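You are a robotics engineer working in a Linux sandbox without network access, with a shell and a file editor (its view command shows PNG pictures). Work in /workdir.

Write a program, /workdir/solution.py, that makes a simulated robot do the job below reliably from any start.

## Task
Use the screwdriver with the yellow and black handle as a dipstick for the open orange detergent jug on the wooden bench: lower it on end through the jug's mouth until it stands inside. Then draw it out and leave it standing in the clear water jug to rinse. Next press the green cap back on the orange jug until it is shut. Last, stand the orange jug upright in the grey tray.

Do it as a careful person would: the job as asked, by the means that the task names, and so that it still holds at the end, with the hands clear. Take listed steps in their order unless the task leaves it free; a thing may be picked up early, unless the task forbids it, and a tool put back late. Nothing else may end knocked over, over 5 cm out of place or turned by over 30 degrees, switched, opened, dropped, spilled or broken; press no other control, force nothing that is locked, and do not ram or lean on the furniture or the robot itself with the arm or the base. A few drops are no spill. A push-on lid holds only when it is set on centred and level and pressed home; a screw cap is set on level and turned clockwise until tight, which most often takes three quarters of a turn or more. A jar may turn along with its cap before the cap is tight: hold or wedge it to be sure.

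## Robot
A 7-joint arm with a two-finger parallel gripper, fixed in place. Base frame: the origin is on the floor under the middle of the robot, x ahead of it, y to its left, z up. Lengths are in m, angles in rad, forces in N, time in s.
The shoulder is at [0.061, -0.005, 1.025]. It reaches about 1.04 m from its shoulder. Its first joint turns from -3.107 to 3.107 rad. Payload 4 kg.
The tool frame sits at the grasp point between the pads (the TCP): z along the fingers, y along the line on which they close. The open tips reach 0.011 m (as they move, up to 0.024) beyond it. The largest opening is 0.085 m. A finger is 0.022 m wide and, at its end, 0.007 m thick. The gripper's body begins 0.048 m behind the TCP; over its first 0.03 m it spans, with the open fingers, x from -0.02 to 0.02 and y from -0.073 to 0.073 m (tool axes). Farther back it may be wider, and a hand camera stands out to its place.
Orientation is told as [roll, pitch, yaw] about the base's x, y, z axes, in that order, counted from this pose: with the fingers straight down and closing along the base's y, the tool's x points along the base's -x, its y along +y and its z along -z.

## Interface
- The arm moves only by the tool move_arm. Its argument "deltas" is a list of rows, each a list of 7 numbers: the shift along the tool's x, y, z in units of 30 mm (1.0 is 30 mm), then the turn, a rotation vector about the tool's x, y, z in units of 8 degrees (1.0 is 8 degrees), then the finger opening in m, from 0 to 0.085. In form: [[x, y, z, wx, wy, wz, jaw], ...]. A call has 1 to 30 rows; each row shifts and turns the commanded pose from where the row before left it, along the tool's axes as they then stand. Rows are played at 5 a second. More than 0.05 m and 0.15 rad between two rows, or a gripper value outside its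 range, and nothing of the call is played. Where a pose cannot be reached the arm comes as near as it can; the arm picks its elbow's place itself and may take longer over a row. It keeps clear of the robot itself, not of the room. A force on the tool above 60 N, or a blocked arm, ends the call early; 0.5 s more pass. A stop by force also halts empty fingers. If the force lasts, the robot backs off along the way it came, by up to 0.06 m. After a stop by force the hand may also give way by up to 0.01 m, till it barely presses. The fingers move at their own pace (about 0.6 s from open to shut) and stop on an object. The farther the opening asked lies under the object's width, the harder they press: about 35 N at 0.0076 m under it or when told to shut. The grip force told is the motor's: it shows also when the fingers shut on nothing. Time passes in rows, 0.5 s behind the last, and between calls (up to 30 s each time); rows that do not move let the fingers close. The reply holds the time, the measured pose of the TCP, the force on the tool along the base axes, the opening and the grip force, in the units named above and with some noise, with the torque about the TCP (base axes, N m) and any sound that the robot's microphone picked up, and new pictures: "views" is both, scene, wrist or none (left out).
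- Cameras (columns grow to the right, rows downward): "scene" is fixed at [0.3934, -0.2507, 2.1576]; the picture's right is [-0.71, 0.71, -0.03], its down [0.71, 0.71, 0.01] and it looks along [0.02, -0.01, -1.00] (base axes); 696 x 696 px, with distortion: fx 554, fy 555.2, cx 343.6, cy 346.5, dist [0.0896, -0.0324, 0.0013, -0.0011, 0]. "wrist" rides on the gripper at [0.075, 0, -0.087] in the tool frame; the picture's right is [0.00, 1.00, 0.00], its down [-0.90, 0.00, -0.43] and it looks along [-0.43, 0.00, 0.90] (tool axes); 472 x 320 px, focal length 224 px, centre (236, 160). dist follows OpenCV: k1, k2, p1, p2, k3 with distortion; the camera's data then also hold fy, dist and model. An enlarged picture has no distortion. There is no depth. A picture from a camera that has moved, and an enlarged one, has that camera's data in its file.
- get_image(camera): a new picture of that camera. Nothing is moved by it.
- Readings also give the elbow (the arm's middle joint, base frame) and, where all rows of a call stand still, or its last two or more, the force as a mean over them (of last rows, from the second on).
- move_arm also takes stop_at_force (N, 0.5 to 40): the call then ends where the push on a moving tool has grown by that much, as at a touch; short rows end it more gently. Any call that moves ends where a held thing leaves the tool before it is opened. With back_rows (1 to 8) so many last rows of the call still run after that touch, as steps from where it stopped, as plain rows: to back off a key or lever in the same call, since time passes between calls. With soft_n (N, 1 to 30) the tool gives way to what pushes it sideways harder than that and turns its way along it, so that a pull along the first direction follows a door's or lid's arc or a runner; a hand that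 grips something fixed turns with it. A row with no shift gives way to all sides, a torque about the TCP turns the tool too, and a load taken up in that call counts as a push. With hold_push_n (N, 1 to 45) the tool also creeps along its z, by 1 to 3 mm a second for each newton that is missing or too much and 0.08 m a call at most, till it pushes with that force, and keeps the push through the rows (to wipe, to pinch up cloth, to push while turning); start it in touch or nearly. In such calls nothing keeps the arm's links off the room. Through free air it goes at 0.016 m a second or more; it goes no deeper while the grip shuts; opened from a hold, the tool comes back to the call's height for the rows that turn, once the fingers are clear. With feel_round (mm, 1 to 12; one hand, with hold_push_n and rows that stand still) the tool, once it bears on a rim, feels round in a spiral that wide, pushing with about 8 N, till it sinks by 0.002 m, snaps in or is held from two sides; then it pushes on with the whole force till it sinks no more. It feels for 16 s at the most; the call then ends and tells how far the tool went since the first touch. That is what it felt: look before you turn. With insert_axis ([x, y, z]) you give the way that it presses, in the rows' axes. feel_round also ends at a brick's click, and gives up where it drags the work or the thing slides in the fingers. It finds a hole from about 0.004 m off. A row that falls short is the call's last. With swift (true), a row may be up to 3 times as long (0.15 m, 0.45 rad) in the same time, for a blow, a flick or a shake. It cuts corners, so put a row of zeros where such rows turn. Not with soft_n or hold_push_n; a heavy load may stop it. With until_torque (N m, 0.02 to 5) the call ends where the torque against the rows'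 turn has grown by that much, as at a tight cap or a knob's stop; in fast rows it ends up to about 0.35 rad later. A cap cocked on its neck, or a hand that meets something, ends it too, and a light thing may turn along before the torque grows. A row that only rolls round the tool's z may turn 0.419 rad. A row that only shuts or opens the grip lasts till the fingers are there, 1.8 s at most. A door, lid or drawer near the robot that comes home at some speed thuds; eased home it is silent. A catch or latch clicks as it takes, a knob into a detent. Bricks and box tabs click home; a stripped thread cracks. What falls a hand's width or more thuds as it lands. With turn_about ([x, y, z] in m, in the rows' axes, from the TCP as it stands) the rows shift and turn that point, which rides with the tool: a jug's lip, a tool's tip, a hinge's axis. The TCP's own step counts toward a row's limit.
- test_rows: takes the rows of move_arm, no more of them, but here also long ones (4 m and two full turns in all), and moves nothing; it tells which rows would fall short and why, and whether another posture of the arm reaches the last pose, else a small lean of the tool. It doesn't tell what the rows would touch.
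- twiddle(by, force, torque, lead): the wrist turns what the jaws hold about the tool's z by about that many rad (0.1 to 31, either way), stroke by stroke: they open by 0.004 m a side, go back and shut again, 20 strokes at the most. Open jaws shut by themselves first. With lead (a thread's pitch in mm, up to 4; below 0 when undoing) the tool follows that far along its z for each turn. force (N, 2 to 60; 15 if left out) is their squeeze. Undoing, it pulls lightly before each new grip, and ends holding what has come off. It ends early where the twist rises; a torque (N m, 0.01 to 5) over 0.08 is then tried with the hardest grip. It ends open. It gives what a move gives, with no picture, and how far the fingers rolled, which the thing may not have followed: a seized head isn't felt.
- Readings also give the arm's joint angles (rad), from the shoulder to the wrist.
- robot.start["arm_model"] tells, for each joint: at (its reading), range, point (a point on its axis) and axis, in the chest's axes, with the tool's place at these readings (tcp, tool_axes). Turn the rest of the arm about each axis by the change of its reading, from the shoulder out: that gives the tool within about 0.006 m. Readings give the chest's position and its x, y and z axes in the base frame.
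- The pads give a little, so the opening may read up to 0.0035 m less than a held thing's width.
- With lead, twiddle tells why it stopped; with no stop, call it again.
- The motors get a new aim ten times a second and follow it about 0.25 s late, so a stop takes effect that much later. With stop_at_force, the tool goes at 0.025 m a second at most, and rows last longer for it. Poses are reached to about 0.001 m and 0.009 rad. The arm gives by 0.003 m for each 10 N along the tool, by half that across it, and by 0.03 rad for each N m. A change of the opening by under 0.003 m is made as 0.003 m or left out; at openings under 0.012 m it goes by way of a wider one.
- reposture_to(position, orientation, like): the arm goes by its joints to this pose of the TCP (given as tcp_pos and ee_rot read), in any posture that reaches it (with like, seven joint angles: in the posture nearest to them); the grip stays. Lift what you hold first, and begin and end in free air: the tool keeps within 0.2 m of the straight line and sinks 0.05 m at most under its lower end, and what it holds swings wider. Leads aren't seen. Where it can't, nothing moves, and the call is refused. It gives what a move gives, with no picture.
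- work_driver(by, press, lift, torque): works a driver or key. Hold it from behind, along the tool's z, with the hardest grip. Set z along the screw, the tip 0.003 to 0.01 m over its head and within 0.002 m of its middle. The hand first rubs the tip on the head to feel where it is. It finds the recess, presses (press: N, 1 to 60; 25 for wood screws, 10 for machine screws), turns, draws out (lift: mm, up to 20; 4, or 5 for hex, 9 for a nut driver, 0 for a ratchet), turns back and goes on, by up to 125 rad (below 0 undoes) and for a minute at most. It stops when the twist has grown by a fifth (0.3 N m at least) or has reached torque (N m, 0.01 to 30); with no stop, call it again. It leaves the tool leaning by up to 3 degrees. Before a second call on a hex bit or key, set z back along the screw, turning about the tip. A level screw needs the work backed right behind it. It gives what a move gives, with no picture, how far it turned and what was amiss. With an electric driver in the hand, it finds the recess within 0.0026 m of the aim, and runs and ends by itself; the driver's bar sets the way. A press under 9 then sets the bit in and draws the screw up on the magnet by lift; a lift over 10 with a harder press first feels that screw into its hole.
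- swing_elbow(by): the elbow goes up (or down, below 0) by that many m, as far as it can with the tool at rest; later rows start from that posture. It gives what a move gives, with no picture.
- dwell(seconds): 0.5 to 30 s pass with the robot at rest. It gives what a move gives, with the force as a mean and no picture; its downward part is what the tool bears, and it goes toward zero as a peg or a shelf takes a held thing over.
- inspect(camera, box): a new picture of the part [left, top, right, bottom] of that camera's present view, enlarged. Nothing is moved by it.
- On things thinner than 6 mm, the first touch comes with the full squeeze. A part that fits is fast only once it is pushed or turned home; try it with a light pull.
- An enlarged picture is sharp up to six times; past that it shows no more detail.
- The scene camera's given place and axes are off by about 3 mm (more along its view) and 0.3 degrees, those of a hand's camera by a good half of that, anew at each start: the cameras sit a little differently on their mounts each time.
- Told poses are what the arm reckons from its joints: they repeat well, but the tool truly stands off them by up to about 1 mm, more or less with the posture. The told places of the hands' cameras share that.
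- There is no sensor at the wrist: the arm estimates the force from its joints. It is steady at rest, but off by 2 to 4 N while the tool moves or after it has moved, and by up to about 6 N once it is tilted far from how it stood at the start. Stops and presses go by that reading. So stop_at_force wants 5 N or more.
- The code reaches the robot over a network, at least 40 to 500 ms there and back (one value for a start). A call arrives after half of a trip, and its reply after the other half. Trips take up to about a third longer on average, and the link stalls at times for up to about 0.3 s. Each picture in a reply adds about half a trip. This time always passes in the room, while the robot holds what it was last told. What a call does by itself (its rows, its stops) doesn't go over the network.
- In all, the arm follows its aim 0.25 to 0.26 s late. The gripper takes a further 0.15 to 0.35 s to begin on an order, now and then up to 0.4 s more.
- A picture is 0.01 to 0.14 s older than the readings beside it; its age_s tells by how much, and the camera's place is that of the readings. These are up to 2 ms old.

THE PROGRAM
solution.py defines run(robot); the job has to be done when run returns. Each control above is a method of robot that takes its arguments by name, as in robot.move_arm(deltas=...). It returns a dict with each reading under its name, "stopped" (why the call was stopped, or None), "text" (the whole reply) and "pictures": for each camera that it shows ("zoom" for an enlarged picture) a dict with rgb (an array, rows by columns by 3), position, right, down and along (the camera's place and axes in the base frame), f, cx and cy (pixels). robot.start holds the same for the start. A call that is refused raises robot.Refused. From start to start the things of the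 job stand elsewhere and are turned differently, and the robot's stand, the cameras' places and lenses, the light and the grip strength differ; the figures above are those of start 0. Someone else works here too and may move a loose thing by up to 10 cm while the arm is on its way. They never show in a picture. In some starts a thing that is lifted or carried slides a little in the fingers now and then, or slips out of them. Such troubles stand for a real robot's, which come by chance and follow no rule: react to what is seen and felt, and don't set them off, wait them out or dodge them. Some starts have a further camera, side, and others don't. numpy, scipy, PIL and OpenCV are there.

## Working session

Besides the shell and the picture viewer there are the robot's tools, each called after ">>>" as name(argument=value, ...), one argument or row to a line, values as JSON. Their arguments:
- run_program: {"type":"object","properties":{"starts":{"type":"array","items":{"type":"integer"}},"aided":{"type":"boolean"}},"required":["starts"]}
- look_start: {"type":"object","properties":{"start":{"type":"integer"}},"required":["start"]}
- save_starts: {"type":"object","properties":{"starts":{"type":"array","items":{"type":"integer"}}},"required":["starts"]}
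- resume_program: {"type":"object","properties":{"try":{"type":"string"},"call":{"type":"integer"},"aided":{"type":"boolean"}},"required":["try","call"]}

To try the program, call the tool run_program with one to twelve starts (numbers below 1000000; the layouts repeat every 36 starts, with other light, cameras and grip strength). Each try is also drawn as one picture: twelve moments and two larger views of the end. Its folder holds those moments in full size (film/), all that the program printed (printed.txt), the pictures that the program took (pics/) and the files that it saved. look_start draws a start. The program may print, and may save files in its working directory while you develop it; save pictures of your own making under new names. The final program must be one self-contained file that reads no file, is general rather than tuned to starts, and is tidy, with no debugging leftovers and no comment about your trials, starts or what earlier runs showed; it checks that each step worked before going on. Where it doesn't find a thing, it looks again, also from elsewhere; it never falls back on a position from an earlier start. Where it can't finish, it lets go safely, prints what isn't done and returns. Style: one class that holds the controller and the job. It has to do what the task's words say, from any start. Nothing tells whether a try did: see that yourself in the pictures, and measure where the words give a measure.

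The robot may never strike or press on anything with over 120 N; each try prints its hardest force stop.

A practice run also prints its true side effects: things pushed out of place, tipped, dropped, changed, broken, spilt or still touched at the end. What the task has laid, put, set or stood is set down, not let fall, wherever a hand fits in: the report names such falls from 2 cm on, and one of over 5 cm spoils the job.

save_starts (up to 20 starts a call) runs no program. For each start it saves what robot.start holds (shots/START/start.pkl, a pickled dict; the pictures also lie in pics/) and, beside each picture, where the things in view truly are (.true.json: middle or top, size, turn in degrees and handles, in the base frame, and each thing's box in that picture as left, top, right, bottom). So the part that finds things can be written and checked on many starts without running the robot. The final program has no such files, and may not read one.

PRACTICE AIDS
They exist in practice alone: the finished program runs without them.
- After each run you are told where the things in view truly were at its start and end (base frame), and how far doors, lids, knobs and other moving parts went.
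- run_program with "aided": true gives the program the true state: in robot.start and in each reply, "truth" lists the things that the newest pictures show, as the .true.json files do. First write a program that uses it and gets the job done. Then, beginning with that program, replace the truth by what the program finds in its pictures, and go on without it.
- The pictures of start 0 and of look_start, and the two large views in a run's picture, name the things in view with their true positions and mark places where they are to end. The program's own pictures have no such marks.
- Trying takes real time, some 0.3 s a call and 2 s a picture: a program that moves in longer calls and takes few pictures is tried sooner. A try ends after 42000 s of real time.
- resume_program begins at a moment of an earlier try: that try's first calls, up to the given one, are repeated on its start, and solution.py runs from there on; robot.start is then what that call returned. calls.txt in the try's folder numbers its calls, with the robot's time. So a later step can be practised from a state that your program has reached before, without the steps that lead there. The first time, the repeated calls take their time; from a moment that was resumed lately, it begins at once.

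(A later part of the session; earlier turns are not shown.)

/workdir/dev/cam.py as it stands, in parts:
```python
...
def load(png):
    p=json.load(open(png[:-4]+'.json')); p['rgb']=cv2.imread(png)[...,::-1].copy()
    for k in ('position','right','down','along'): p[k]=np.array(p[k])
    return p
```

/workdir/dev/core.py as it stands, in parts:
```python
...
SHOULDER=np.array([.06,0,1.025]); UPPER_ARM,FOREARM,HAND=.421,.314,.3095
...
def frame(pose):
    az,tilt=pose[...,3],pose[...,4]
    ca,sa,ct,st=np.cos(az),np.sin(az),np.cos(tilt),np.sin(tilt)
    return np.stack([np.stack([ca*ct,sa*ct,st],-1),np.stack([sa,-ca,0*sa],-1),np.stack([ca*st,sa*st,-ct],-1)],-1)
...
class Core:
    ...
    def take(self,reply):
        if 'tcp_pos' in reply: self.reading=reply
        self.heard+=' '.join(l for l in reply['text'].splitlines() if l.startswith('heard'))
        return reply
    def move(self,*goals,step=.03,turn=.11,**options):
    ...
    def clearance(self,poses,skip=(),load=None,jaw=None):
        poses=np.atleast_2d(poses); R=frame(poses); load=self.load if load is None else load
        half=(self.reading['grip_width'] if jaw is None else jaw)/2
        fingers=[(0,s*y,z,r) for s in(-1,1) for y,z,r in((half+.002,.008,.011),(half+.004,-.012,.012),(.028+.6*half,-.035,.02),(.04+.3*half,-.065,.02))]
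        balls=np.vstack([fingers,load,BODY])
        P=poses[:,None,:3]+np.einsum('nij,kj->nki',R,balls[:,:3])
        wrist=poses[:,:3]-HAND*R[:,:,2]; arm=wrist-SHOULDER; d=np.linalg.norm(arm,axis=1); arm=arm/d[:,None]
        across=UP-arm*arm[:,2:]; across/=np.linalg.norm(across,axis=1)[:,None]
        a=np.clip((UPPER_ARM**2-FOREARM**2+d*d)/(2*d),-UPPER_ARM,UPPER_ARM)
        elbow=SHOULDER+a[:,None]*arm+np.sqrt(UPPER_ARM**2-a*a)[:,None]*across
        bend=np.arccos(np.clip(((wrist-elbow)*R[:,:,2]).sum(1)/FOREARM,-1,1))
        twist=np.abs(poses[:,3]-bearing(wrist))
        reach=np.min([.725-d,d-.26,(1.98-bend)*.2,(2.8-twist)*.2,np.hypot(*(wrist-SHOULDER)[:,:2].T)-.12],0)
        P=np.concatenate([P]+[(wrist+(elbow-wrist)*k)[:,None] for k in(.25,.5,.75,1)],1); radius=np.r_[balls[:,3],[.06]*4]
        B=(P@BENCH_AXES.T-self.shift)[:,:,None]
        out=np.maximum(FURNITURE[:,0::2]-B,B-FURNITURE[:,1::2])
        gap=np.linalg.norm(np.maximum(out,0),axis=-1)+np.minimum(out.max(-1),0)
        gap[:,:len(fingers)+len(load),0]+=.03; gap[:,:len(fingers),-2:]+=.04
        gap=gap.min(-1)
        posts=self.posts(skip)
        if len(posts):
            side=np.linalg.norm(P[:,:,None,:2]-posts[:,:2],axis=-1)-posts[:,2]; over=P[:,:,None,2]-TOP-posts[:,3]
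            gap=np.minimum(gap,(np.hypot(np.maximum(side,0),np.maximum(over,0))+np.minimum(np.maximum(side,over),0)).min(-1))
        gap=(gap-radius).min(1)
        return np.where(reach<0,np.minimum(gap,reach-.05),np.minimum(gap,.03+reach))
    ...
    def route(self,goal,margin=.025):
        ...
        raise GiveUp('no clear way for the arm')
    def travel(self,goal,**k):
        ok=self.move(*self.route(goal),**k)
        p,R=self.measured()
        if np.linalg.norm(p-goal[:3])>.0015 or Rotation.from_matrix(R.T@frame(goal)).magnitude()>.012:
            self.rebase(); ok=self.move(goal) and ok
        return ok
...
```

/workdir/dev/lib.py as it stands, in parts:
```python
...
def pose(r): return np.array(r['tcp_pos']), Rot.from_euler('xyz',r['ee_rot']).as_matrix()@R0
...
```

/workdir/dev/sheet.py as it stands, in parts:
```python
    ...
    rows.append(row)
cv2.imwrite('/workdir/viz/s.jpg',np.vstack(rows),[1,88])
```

```bash
cd /workdir; ls runs/006_start0; cat runs/006_start0/log.txt | cut -c1-220
```

```text
calls.txt
film
film.png
log.pkl
log.txt
pics
printed.txt
solution.py
mv 5 [ 0.494 -0.112  1.267 -0.785  0.52 ] 1 err [0.2 0.3 1.1] 0.2 [0.2, -1.2, 1.0] 0.0852 [ 0.18  0.05  0.21  1.22  0.34  1.48 -0.72]  
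mv 9 [ 0.303 -0.303  1.267 -0.785  0.52 ] 1 err [-0.1 -0.2  0.1] 0.1 [0.0, 1.3, 1.5] 0.0852 [-0.04 -0.23  0.65  1.43  0.18  1.38 -0.06]  
mv 12 [ 0.112 -0.494  1.267 -0.785  0.52 ] 1 err [ 0.9 -0.8 -0.8] 0.3 [0.1, 0.5, 0.7] 0.0852 [ 0.62 -0.43  1.74  1.05  0.2   1.52  0.5 ]  
{'jug': array([ 0.5748969 , -0.39142063,  2.54818071]), 'water': array([ 0.14086646, -0.58038707, -1.91986218]), 'cap': array([ 0.573     , -0.205     ,  2.35619449]), 'tray': array([ 0.788     , -0.132     ,  2.53072742
mv 14 [ 0.137 -0.551  1.129 -1.432  0.45 ] 1 err [ 0.8 -0.1 -0.7] 0.2 [0.5, 0.4, 0.8] 0.0852 [ 0.98 -0.37  2.13  1.41  0.44  1.1  -0.3 ]  
mv 20 [ 0.551 -0.373  1.109 -0.65   0.45 ] 1 err [ 1.1  0.3 -0.2] 0.4 [-0.2, -1.6, 1.1] 0.0852 [ 1.87 -0.58  2.06  1.25  0.67  1.17 -0.41]  
mv 23 [ 0.299 -0.445  1.049 -1.078  0.45 ] 1 err [ 1.3  0.9 -0.2] 0.6 [0.7, 0.8, 1.8] 0.0852 [ 1.12 -0.32  1.99  1.78  0.47  0.81 -0.38]  
mv 24 [ 0.299 -0.445  1.049 -1.078  0.45 ] 1 err [-0.7 -1.2 -0.2] 0.4 [0.4, 0.8, 1.5] 0.0852 [ 1.14 -0.32  2.    1.77  0.48  0.83 -0.38]  
direct -0.11872378708575111
spots 0
Traceback (most recent call last):
  File "/workdir/dev/aid.py", line 101, in run
    try: a.job()
         ~~~~~^^
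  File "/workdir/dev/aid.py", line 62, in job
    ok=np.minimum(s.clearance(B,('driver',),ld),s.clearance(raised(B,.06),('driver',),ld))>.02
                  ~~~~~~~~~~~^^^^^^^^^^^^^^^^^^
  File "/workdir/dev/core.py", line 73, in clearance
    poses=np.atleast_2d(poses); R=frame(poses); load=self.load if load is None else load
                                  ~~~~~^^^^^^^
  File "/workdir/dev/core.py", line 17, in frame
    az,tilt=pose[...,3],pose[...,4]
            ~~~~^^^^^^^
IndexError: index 3 is out of bounds for axis 1 with size 0
```

```bash
cd /workdir; python3 - <<'E'
s=open('dev/core.py').read()
s=s.replace("gap[:,:len(fingers)+len(load),0]+=.03;","gap[:,:len(fingers)+len(load),0]+=.045;")
s=s.replace("""        ok=self.move(*self.route(goal),**k)
""","""        ok=self.move(*self.route(goal),**k)
        self.raise_elbow()
""")
s=s.replace("    def travel(self","""    def raise_elbow(self):
        arm=self.pose[:3]-HAND*frame(self.pose)[:,2]-SHOULDER; d=np.linalg.norm(arm); a=(UPPER_ARM**2-FOREARM**2+d*d)/(2*d)
        top=SHOULDER[2]+a*arm[2]/d+np.sqrt(max(UPPER_ARM**2-a*a,0))*np.hypot(*arm[:2])/d
        sag=top-self.reading['elbow'][2]
        if sag>.008:
            r=self.take(self.robot.swing_elbow(by=float(sag+.01))); print('  elbow %.3f'%sag,'%.3f'%(top-r['elbow'][2]),r['time_s'],((r['tcp_pos']-self.pose[:3])*1000).round(1),np.round(r['joint angles'],2),r['text'].splitlines()[-1])
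    def travel(self""")
open('dev/core.py','w').write(s)
E
```

```text
(no output)
```

>>> run_program(
  starts=[0],
  aided=true,
)

```text
start 0: the program ran to its end; ended at 158 s after 99 calls; force stops 0; side effects: none; picture: runs/007_start0/film.png
truly, at the start (base frame, m): flat screwdriver middle [0.313, -0.471, 0.895], turned 82.0 degrees; detergent jug middle [0.555, -0.378, 0.962], turned 146.0 degrees; water jug middle [0.133, -0.602, 0.955], turned -110.0 degrees; odds and ends tray middle [0.788, -0.132, 0.895], turned 145.0 degrees; detergent jug cap middle [0.573, -0.205, 0.899], turned 135.0 degrees
truly, at the end (base frame, m): flat screwdriver middle [0.157, -0.604, 0.99], turned 137.0 degrees; detergent jug middle [0.555, -0.373, 0.962], turned 150.0 degrees; water jug middle [0.133, -0.602, 0.955], turned -110.0 degrees; odds and ends tray middle [0.788, -0.132, 0.895], turned 145.0 degrees; detergent jug cap middle [0.573, -0.205, 0.899], turned 135.0 degrees; driver drawer middle [0.621, -0.267, 0.75], slid to 0.0 (shut 0.0, open 0.32); tape measure middle [0.758, -0.388, 0.913], turned 135.0 degrees; large plugs drawer middle [0.762, -0.458, 1.084], slid to 0.0 (shut 0.0, open 0.105); fender washers drawer middle [0.817, -0.403, 1.084], slid to 0.0 (shut 0.0, open 0.105); stray hex nut middle [0.813, -0.389, 0.884], turned 135.0 degrees; spacers drawer middle [0.707, -0.513, 1.084], slid to -0.0 (shut 0.0, open 0.105); lock nuts drawer middle [0.872, -0.348, 1.084], slid to 0.0 (shut 0.0, open 0.105); bumpers drawer middle [0.762, -0.458, 1.154], slid to -0.0 (shut 0.0, open 0.105); cable clips drawer middle [0.817, -0.403, 1.154], slid to -0.0 (shut 0.0, open 0.105); stray wall plug middle [0.863, -0.339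, 0.885], turned 135.0 degrees; wire nut middle [0.799, -0.384, 1.219], turned -140.0 degrees
truly, parts that move: machine bolts drawer slides from 0 (shut) to 105 (open) mm: 0 at the start, 0 to 0 on the way, 0 at the end; wire nuts drawer slides from 0 (shut) to 105 (open) mm: 0 at the start, 0 to 0 on the way, 0 at the end; hex nuts drawer slides from 0 (shut) to 105 (open) mm: 0 at the start, 0 to 0 on the way, 0 at the end; wall plugs drawer slides from 0 (shut) to 105 (open) mm: -0 at the start, -0 to -0 on the way, -0 at the end; hose washers drawer slides from 0 (shut) to 105 (open) mm: 0 at the start, 0 to 0 on the way, 0 at the end; sandpaper drawer slides from 0 (shut) to 320 (open) mm: 0 at the start, 0 to 0 on the way, 0 at the end; spacers drawer slides from 0 (shut) to 105 (open) mm: -0 at the start, -0 to -0 on the way, -0 at the end; eye screws drawer slides from 0 (shut) to 105 (open) mm: 0 at the start, 0 to 0 on the way, 0 at the end
```

```bash
cd /workdir; grep -v -E '^(chest|joint|elbow:|time_s|grasp_f|grip_w|moment|ee_rot)' runs/007_start0/log.txt | cut -c1-230
cat > dev/ls.py <<'E'
import pickle,sys,cv2,numpy as np
# ls.py cols width run[:tag,tag] ...
cols=int(sys.argv[1]); W=int(sys.argv[2]); ims=[]
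import glob
for a in sys.argv[3:]:
    run,_,tags=a.partition(':')
    for f in sorted(glob.glob(f'/workdir/runs/{run}*/log.pkl')):
      for k,e in enumerate(pickle.load(open(f,'rb'))):
        if tags and e['tag'] not in tags.split(',') and str(k) not in tags.split(','): continue
        im=e['pic']['rgb'][...,::-1]; im=cv2.resize(im,(W,int(W*320/472)),interpolation=cv2.INTER_AREA if W<472 else cv2.INTER_CUBIC)
        cv2.putText(im,f"{f.split('/')[-2][:3]} {k} {e['tag']}",(4,14),0,.45,(0,255,255),1); ims.append(im)
while len(ims)%cols: ims.append(0*ims[0])
cv2.imwrite('/workdir/viz/s.jpg',np.vstack([np.hstack(ims[r:r+cols]) for r in range(0,len(ims),cols)]),[1,88])
E
python3 dev/ls.py 5 380 007
```

```text
mv 5 [ 0.494 -0.112  1.267 -0.785  0.52 ] 1 err [0.2 0.3 1.1] 0.2 [0.2, -1.2, 1.0] 0.0852 [ 0.18  0.05  0.21  1.22  0.34  1.48 -0.72]  
mv 9 [ 0.303 -0.303  1.267 -0.785  0.52 ] 1 err [-0.1 -0.2  0.1] 0.1 [0.0, 1.3, 1.5] 0.0852 [-0.04 -0.23  0.65  1.43  0.18  1.38 -0.06]  
mv 12 [ 0.112 -0.494  1.267 -0.785  0.52 ] 1 err [ 0.9 -0.8 -0.8] 0.3 [0.1, 0.5, 0.7] 0.0852 [ 0.62 -0.43  1.74  1.05  0.2   1.52  0.5 ]  
  elbow 0.026 0.004 14.2 [ 0.8 -0.3 -0.6] [ 0.82 -0.26  2.31  1.05 -0.15  1.52  0.74] chest axes: [[1.0, 0.0, 0.0], [0.0, 1.0, 0.0], [0.0, 0.0, 1.0]]
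{'jug': array([ 0.5748969 , -0.39142063,  2.54818071]), 'water': array([ 0.14086646, -0.58038707, -1.91986218]), 'cap': array([ 0.573     , -0.205     ,  2.35619449]), 'tray': array([ 0.788     , -0.132     ,  2.53072742]), 'drive
mv 17 [ 0.137 -0.551  1.129 -1.432  0.45 ] 1 err [ 0.6  0.2 -0.8] 0.3 [0.0, -0.1, 1.9] 0.0852 [ 1.21 -0.29  2.53  1.41  0.22  1.04 -0.12]  
mv 22 [ 0.551 -0.373  1.109 -0.65   0.45 ] 1 err [0.9 0.6 0.1] 0.2 [-1.0, 0.7, 0.4] 0.0852 [ 1.98 -0.5   2.32  1.24  0.48  1.11 -0.28]  
  elbow 0.014 0.004 23.2 [0.6 0.5 0.6] [ 2.14 -0.44  2.63  1.24  0.27  1.06 -0.14] chest axes: [[1.0, 0.0, 0.0], [0.0, 1.0, 0.0], [0.0, 0.0, 1.0]]
mv 26 [ 0.299 -0.445  1.049 -1.078  0.45 ] 1 err [0.4 0.3 0.1] 0.6 [1.6, 0.7, -0.3] 0.0852 [ 1.53 -0.2   2.58  1.77  0.13  0.76 -0.07]  
direct -0.11872378708575111
spots 81
mv 32 [ 0.305 -0.53   0.966 -1.71   0.   ] 1 err [2.3 0.6 0. ] 0.3 [0.6, 2.4, 0.7] 0.0653 [ 1.73 -0.76  2.64  1.07  0.34  1.39 -0.75]  
  elbow 0.010 0.006 33.0 [ 1.3  0.3 -0.6] [ 1.77 -0.74  2.73  1.08  0.28  1.37 -0.71] chest axes: [[1.0, 0.0, 0.0], [0.0, 1.0, 0.0], [0.0, 0.0, 1.0]]
mv 35 [ 0.305 -0.53   0.906 -1.71   0.   ] 1 err [ 1.1  0.8 -0.8] 0.3 [0.6, 0.6, 0.3] 0.0653 [ 1.71 -0.82  2.61  1.19  0.4   1.24 -0.79]  
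mv 39 [ 0.305 -0.53   0.936 -1.71   0.   ] 1 err [1.5 0.7 0.1] 0.2 [0.3, 0.2, -1.6] 0.0336 [ 1.7  -0.79  2.59  1.14  0.39  1.31 -0.78]  
mv 40 [ 0.352 -0.468  0.936 -1.833  0.   ] 1 err [1.  0.2 0.2] 0.4 [0.7, -0.4, 0.8] 0.0336 [ 1.8  -0.71  2.62  1.29  0.35  1.23 -1.03]  
  elbow 0.011 0.003 41.8 [ 0.9  0.7 -0.3] [ 1.91 -0.68  2.82  1.28  0.21  1.21 -0.92] chest axes: [[1.0, 0.0, 0.0], [0.0, 1.0, 0.0], [0.0, 0.0, 1.0]]
mv 44 [ 0.352 -0.468  0.908 -1.833  0.   ] 1 err [ 1.5  0.7 -0.7] 0.4 [-0.2, -0.2, 2.1] 0.0336 [ 1.84 -0.73  2.69  1.33  0.32  1.15 -1.01]  
mv 47 [ 0.352 -0.468  0.986 -1.833  0.   ] 1 err [1.  0.7 0. ] 0.3 [0.7, 0.9, 0.0] 0.0653 [ 1.8  -0.67  2.57  1.19  0.34  1.37 -1.02]  
   T flat screwdriver [0.368, -0.41, 0.895] 76.0 0 [0.88, 0.911] [[0.353, -0.469, 0.895]]
direct 0.0377184739010546
mv 50 [ 0.348 -0.492  0.977 -1.815 -0.436] 1 err [ 1.2  0.5 -0.1] 0.5 [-0.8, 0.7, 0.4] 0.0653 [ 1.78 -1.05  2.49  0.56  0.22  1.93 -0.84]  
  elbow 0.013 0.003 51.1 [ 1.3  0.5 -0.3] [ 1.84 -1.02  2.8   0.55 -0.01  1.93 -0.75] chest axes: [[1.0, 0.0, 0.0], [0.0, 1.0, 0.0], [0.0, 0.0, 1.0]]
mv 54 [ 0.348 -0.492  0.907 -1.815 -0.436] 1 err [ 1.2  0.9 -0.5] 0.4 [-1.5, 1.8, 1.1] 0.0653 [ 1.76 -1.07  2.58  0.73  0.17  1.74 -0.8 ]  
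mv 59 [ 0.348 -0.492  0.977 -1.815 -0.436] 1 err [ 1.8  0.8 -0.5] 0.3 [0.8, 1.2, 0.3] 0.0336 [ 1.79 -1.04  2.55  0.56  0.18  1.92 -0.83]  
   T flat screwdriver [0.368, -0.41, 0.964] 77.0 1 [0.948, 0.98] [[0.355, -0.469, 0.964]]
mv 64 [ 0.477 -0.365  1.26  -1.174  0.834] 1 err [ 0.4 -0.1  0.6] 0.2 [-1.7, -0.8, 1.2] 0.0336 [ 2.09 -0.13  2.48  1.38  0.7   1.08 -0.9 ]  
moved [0. 0. 0.]
mv 67 [ 0.57  -0.381  1.26  -1.174  1.134] 1 err [ 1.2 -0.4 -0.1] 0.3 [-0.3, -1.6, 2.4] 0.0336 [ 2.37 -0.29  2.56  1.44  1.28  0.99 -1.41]  
   T flat screwdriver [0.575, -0.392, 1.177] -165.0 90 [1.07, 1.284] [[0.576, -0.392, 1.237]]
mv 72 [ 0.57  -0.381  1.165 -1.174  1.134] 1 err [0.9 0.6 0.5] 0.1 [0.0, -2.1, 2.3] 0.0336 [ 2.38 -0.36  2.57  1.68  1.52  0.93 -1.78]  
mv 77 [ 0.57  -0.381  1.087 -1.174  1.134] 1 err [ 1.2 -0.4  0.9] 0.2 [-2.3, -1.9, 4.3] 0.0336 [ 2.36 -0.47  2.54  1.82  1.75  0.99 -2.06]  
mv 81 [ 0.57  -0.381  1.067 -1.174  1.134] 1 err [1.1 0.4 6.9] 0.4 [-2.0, -1.2, 2.5] 0.0336 [ 2.38 -0.5   2.55  1.84  1.79  1.   -2.11] stopped in row 14: the force on the tool changed by as much as was asked; the commanded pose n
, -0.124, 1.3959]
stopped in row 14: the force on the tool changed by as much as was asked; the commanded pose now lies on the row's line, as far along as the tool got
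   T flat screwdriver [0.575, -0.392, 0.991] -121.0 91 [0.884, 1.098] [[0.576, -0.391, 1.051]]
2.0
mv 84 [ 0.571 -0.38   1.075 -1.175  1.142] 1 err [ 0.7 -0.8 -0.5] 0.5 [-1.4, 0.1, 1.0] 0.0336 [ 2.38 -0.5   2.55  1.83  1.78  0.99 -2.09]  
0.95
foot [ 0.57642786 -0.39159953  0.88398909]
mv 87 [ 0.576 -0.39   1.076 -1.174  1.082] 1 err [ 1.  -0.4  0.1] 0.7 [0.2, -0.5, 2.0] 0.0336 [ 2.33 -0.5   2.52  1.77  1.68  0.94 -1.96]  
   T flat screwdriver [0.578, -0.397, 0.991] 128.0 87 [0.883, 1.099] [[0.58, -0.4, 1.052]]
   T flat screwdriver [0.57, -0.384, 0.99] -64.0 95 [0.882, 1.098] [[0.568, -0.38, 1.05]]
mv 96 [ 0.572 -0.381  1.08  -1.174  1.134] 1 err [ 0.2 -1.   0.1] 0.6 [-0.3, -2.4, 1.3] 0.0336 [ 2.36 -0.49  2.53  1.82  1.75  0.99 -2.06]  
mv 100 [ 0.57  -0.381  1.26  -1.174  1.134] 1 err [ 0.8 -2.   0.1] 0.7 [-0.4, -0.5, 0.6] 0.0336 [ 2.27 -0.31  2.42  1.44  1.31  1.03 -1.42]  
   T flat screwdriver [0.567, -0.38, 1.174] -82.0 98 [1.065, 1.283] [[0.566, -0.373, 1.234]]
mv 106 [ 0.166 -0.482  1.26  -0.909  0.834] 1 err [ 0.7 -3.1 -0.5] 0.5 [-0.2, -0.1, 0.9] 0.0331 [ 0.97  0.03  2.74  1.52 -0.68  1.14  0.99]  
mv 107 [ 0.166 -0.482  1.26  -0.909  0.834] 1 err [-0.4  0.3  0.2] 0.4 [0.7, -0.9, 0.6] 0.0331 [ 0.96  0.04  2.75  1.53 -0.69  1.14  1.  ]  
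moved [0. 0. 0.]
mv 109 [ 0.134 -0.571  1.26  -0.909  1.134] 1 err [ 0.5 -0.   0.2] 0.1 [-1.0, 0.4, 0.3] 0.0331 [ 0.76 -0.13  2.6   1.62 -1.08  0.92  1.44]  
   T flat screwdriver [0.131, -0.571, 1.175] -64.0 98 [1.066, 1.284] [[0.127, -0.563, 1.235]]
mv 115 [ 0.134 -0.571  1.165 -0.909  1.134] 1 err [0.1 0.1 0.8] 0.1 [-1.8, -0.8, 1.5] 0.0331 [ 0.76 -0.22  2.57  1.86 -1.28  0.76  1.8 ]  
mv 119 [ 0.134 -0.571  1.087 -0.909  1.134] 1 err [ 0.4 -0.4  0.6] 0.1 [-2.3, -1.7, 2.2] 0.0331 [ 0.76 -0.35  2.54  2.   -1.51  0.66  2.17]  
mv 123 [ 0.134 -0.571  1.067 -0.909  1.134] 1 err [ 0.8 -0.1  6.9] 0.1 [-1.6, -2.0, 3.5] 0.0331 [ 0.76 -0.38  2.53  2.03 -1.56  0.64  2.25] stopped in row 14: the force on the tool changed by as much as was asked; the commanded po
 -0.1178, 1.4169]
stopped in row 14: the force on the tool changed by as much as was asked; the commanded pose now lies on the row's line, as far along as the tool got
   T flat screwdriver [0.131, -0.571, 0.989] -64.0 98 [0.88, 1.097] [[0.128, -0.563, 1.048]]
3.36
mv 126 [ 0.134 -0.571  1.075 -0.91   1.136] 1 err [-0.1  0.1 -0.4] 0.1 [-1.4, -1.2, 2.7] 0.0331 [ 0.76 -0.38  2.53  2.02 -1.56  0.64  2.25]  
2.74
foot [ 0.1418412  -0.58053359  0.88362436]
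mv 130 [ 0.164 -0.609  1.072 -0.909  0.881] 1 err [-0.9  0.4  1.9] 0.4 [-0.8, 0.7, 6.3] 0.0331 [ 1.05 -0.38  2.64  1.72 -0.81  0.55  1.36]  
   T flat screwdriver [0.147, -0.592, 0.991] 144.0 84 [0.883, 1.1] [[0.153, -0.596, 1.051]]
   T flat screwdriver [0.157, -0.604, 0.99] 137.0 76 [0.882, 1.098] [[0.169, -0.615, 1.048]]
mv 139 [ 0.117 -0.548  1.136 -0.909  0.881] 1 err [-0.9  0.1  0.1] 0.3 [-0.7, -0.9, 0.6] 0.0653 [ 0.77 -0.2   2.55  1.75 -0.81  0.79  1.37]  
   T flat screwdriver [0.157, -0.604, 0.99] 137.0 76 [0.882, 1.098] [[0.169, -0.615, 1.048]]
mv 144 [ 0.137 -0.551  1.169 -1.432  0.45 ] 1 err [-1.1 -0.3  0.6] 0.4 [0.1, -0.1, 0.6] 0.0852 [ 1.3  -0.28  2.64  1.27  0.18  1.18 -0.08]  
mv 151 [ 0.759 -0.127  1.129 -0.179  0.45 ] 1 err [-0.5 -0.5 -1.8] 0.6 [0.0, -0.8, 0.3] 0.0852 [ 2.64 -0.78  2.24  0.71  0.71  1.39 -0.23]  
  elbow 0.025 0.002 152.8 [-0.6 -0.2 -2.2] [ 2.82 -0.7   2.85  0.71  0.2   1.31 -0.04] chest axes: [[1.0, 0.0, 0.0], [0.0, 1.0, 0.0], [0.0, 0.0, 1.0]]
mv 154 [ 0.759 -0.127  1.129 -0.179  0.45 ] 1 err [0.4 0.7 0.4] 0.5 [-1.1, 0.5, 0.6] 0.0852 [ 2.81 -0.7   2.81  0.72  0.25  1.3  -0.07]  
mv 157 [ 0.545 -0.194  1.019 -0.38   0.45 ] 1 err [-0.2  0.3 -0.8] 0.3 [-0.3, -0.3, 0.3] 0.0852 [ 2.23 -0.28  2.53  1.79  0.27  0.68 -0.19]  
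```

View /workdir/viz/s.jpg

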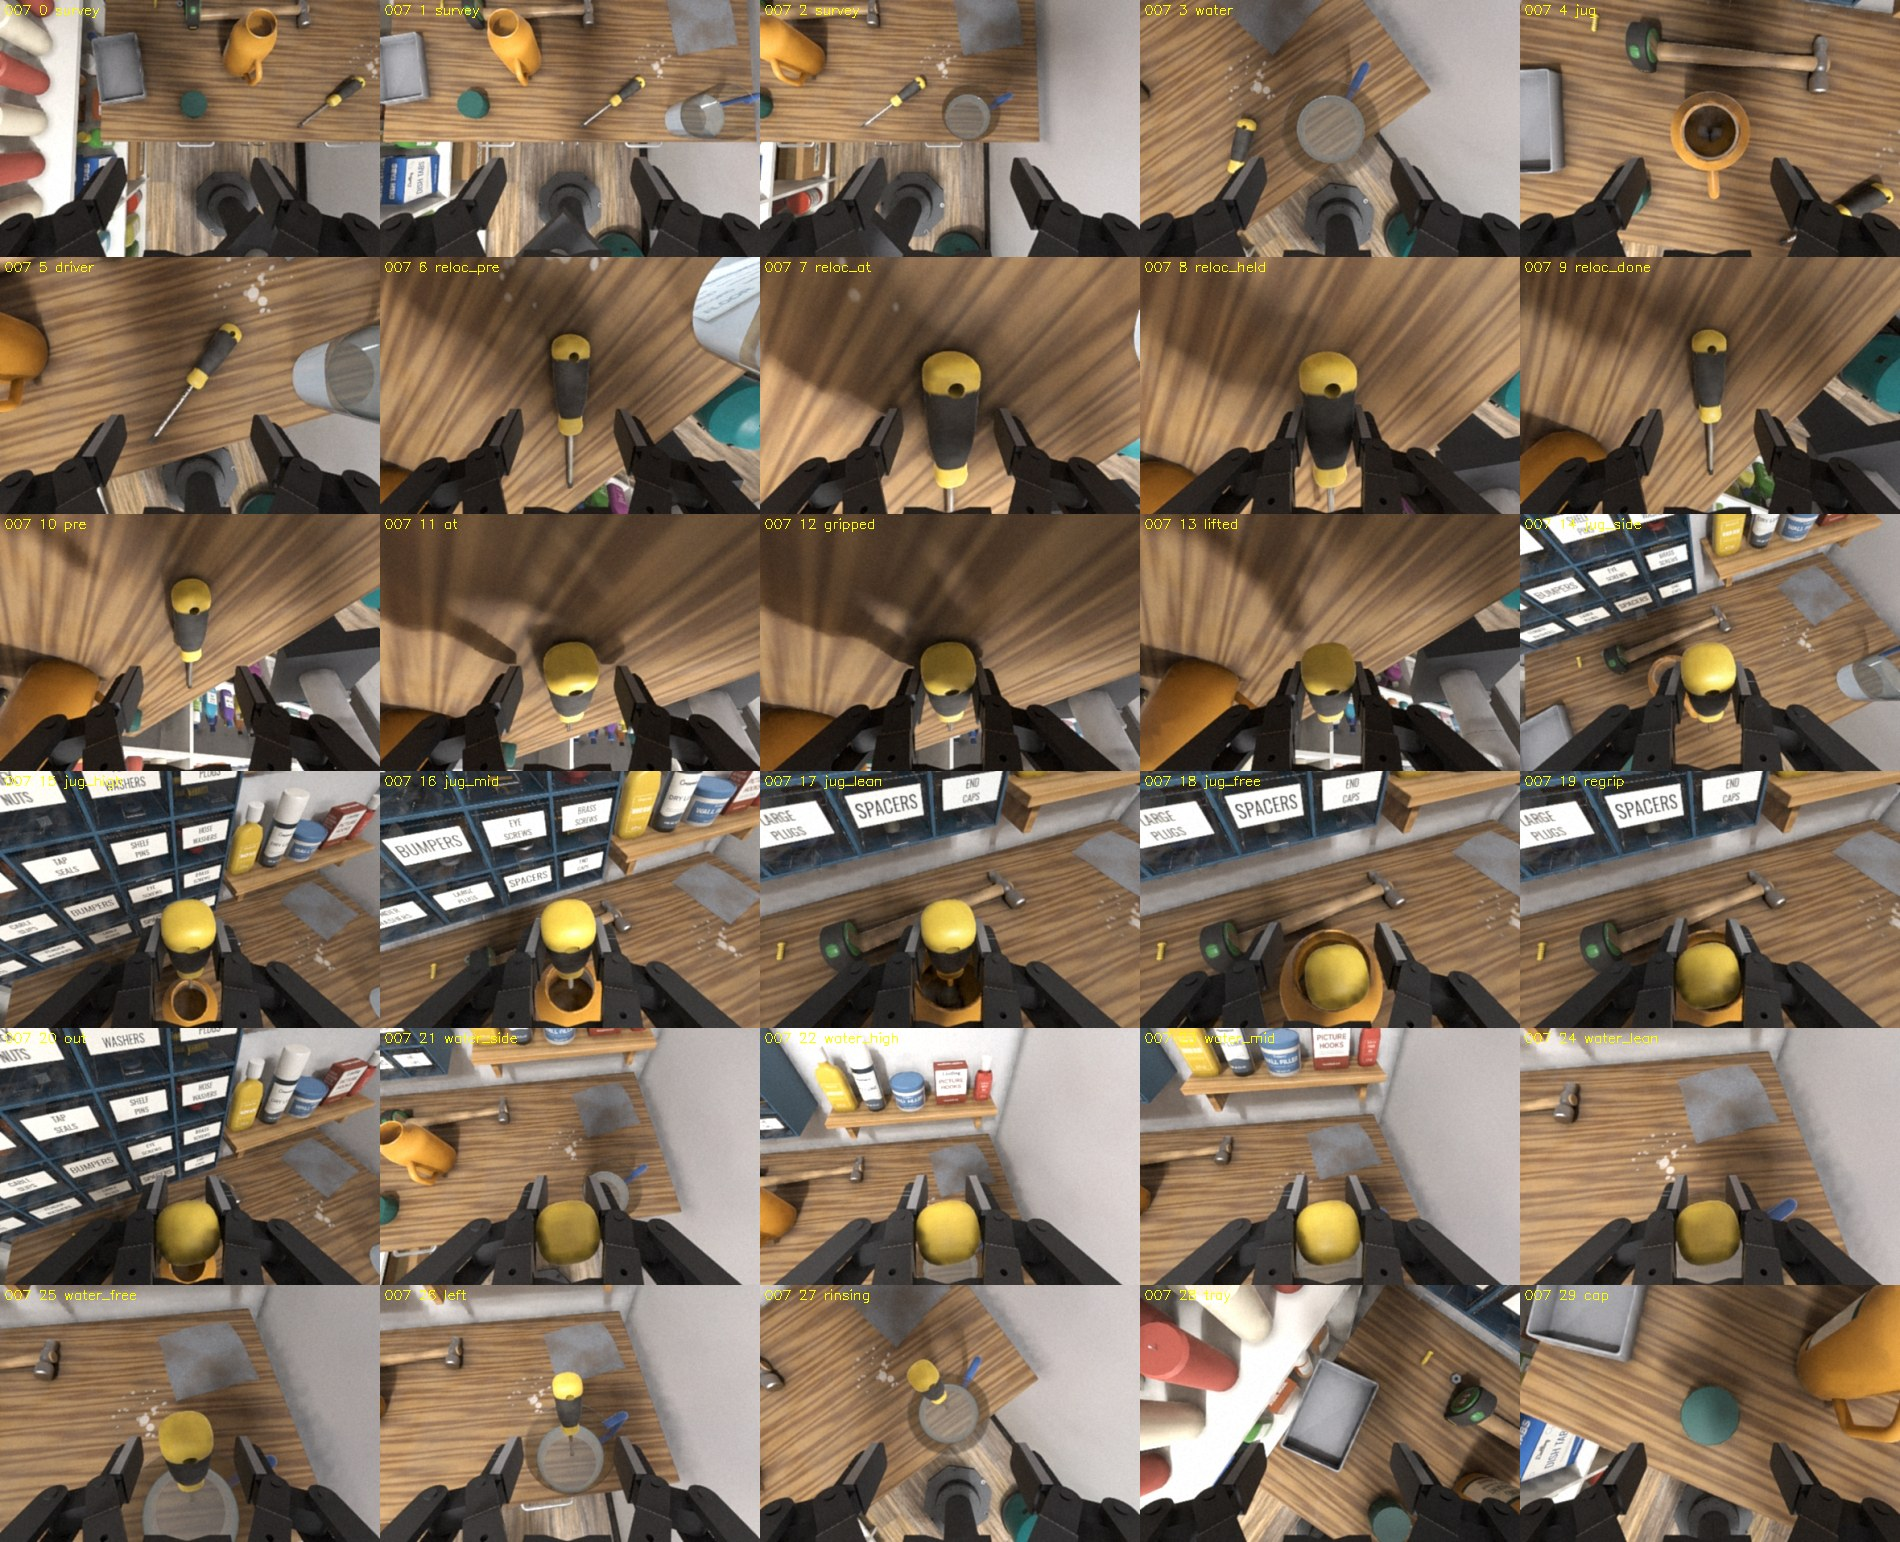

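```bash
cd /workdir
cd dev; cat > e1.py <<'E'
import pickle,cv2,numpy as np
L=pickle.load(open('../runs/007_start0/log.pkl','rb'))
def chroma(p):
    l=np.log(cv2.GaussianBlur(p['rgb'].astype(np.float32),(0,0),.7)+4); return np.dstack([l[...,0]-l[...,1],l[...,1]-l[...,2]])
w=np.median(chroma(L[1]['pic'])[60:170,100:380].reshape(-1,2),0); print(w)
ims=[]
for k in [1,3,4,12,14,15,22,28]:
    c=chroma(L[k]['pic'])-w
    f=lambda x,s:cv2.applyColorMap(np.clip(128+x*127/s,0,255).astype(np.uint8),cv2.COLORMAP_TURBO)
    ims.append(np.hstack([f(c[...,0],.3),f(c[...,1],.5)]))
cv2.imwrite('../viz/r.jpg',np.vstack([np.hstack(ims[r:r+2]) for r in range(0,8,2)]))
E
python3 e1.py
```

```text
[0.23575497 0.3062744 ]
```

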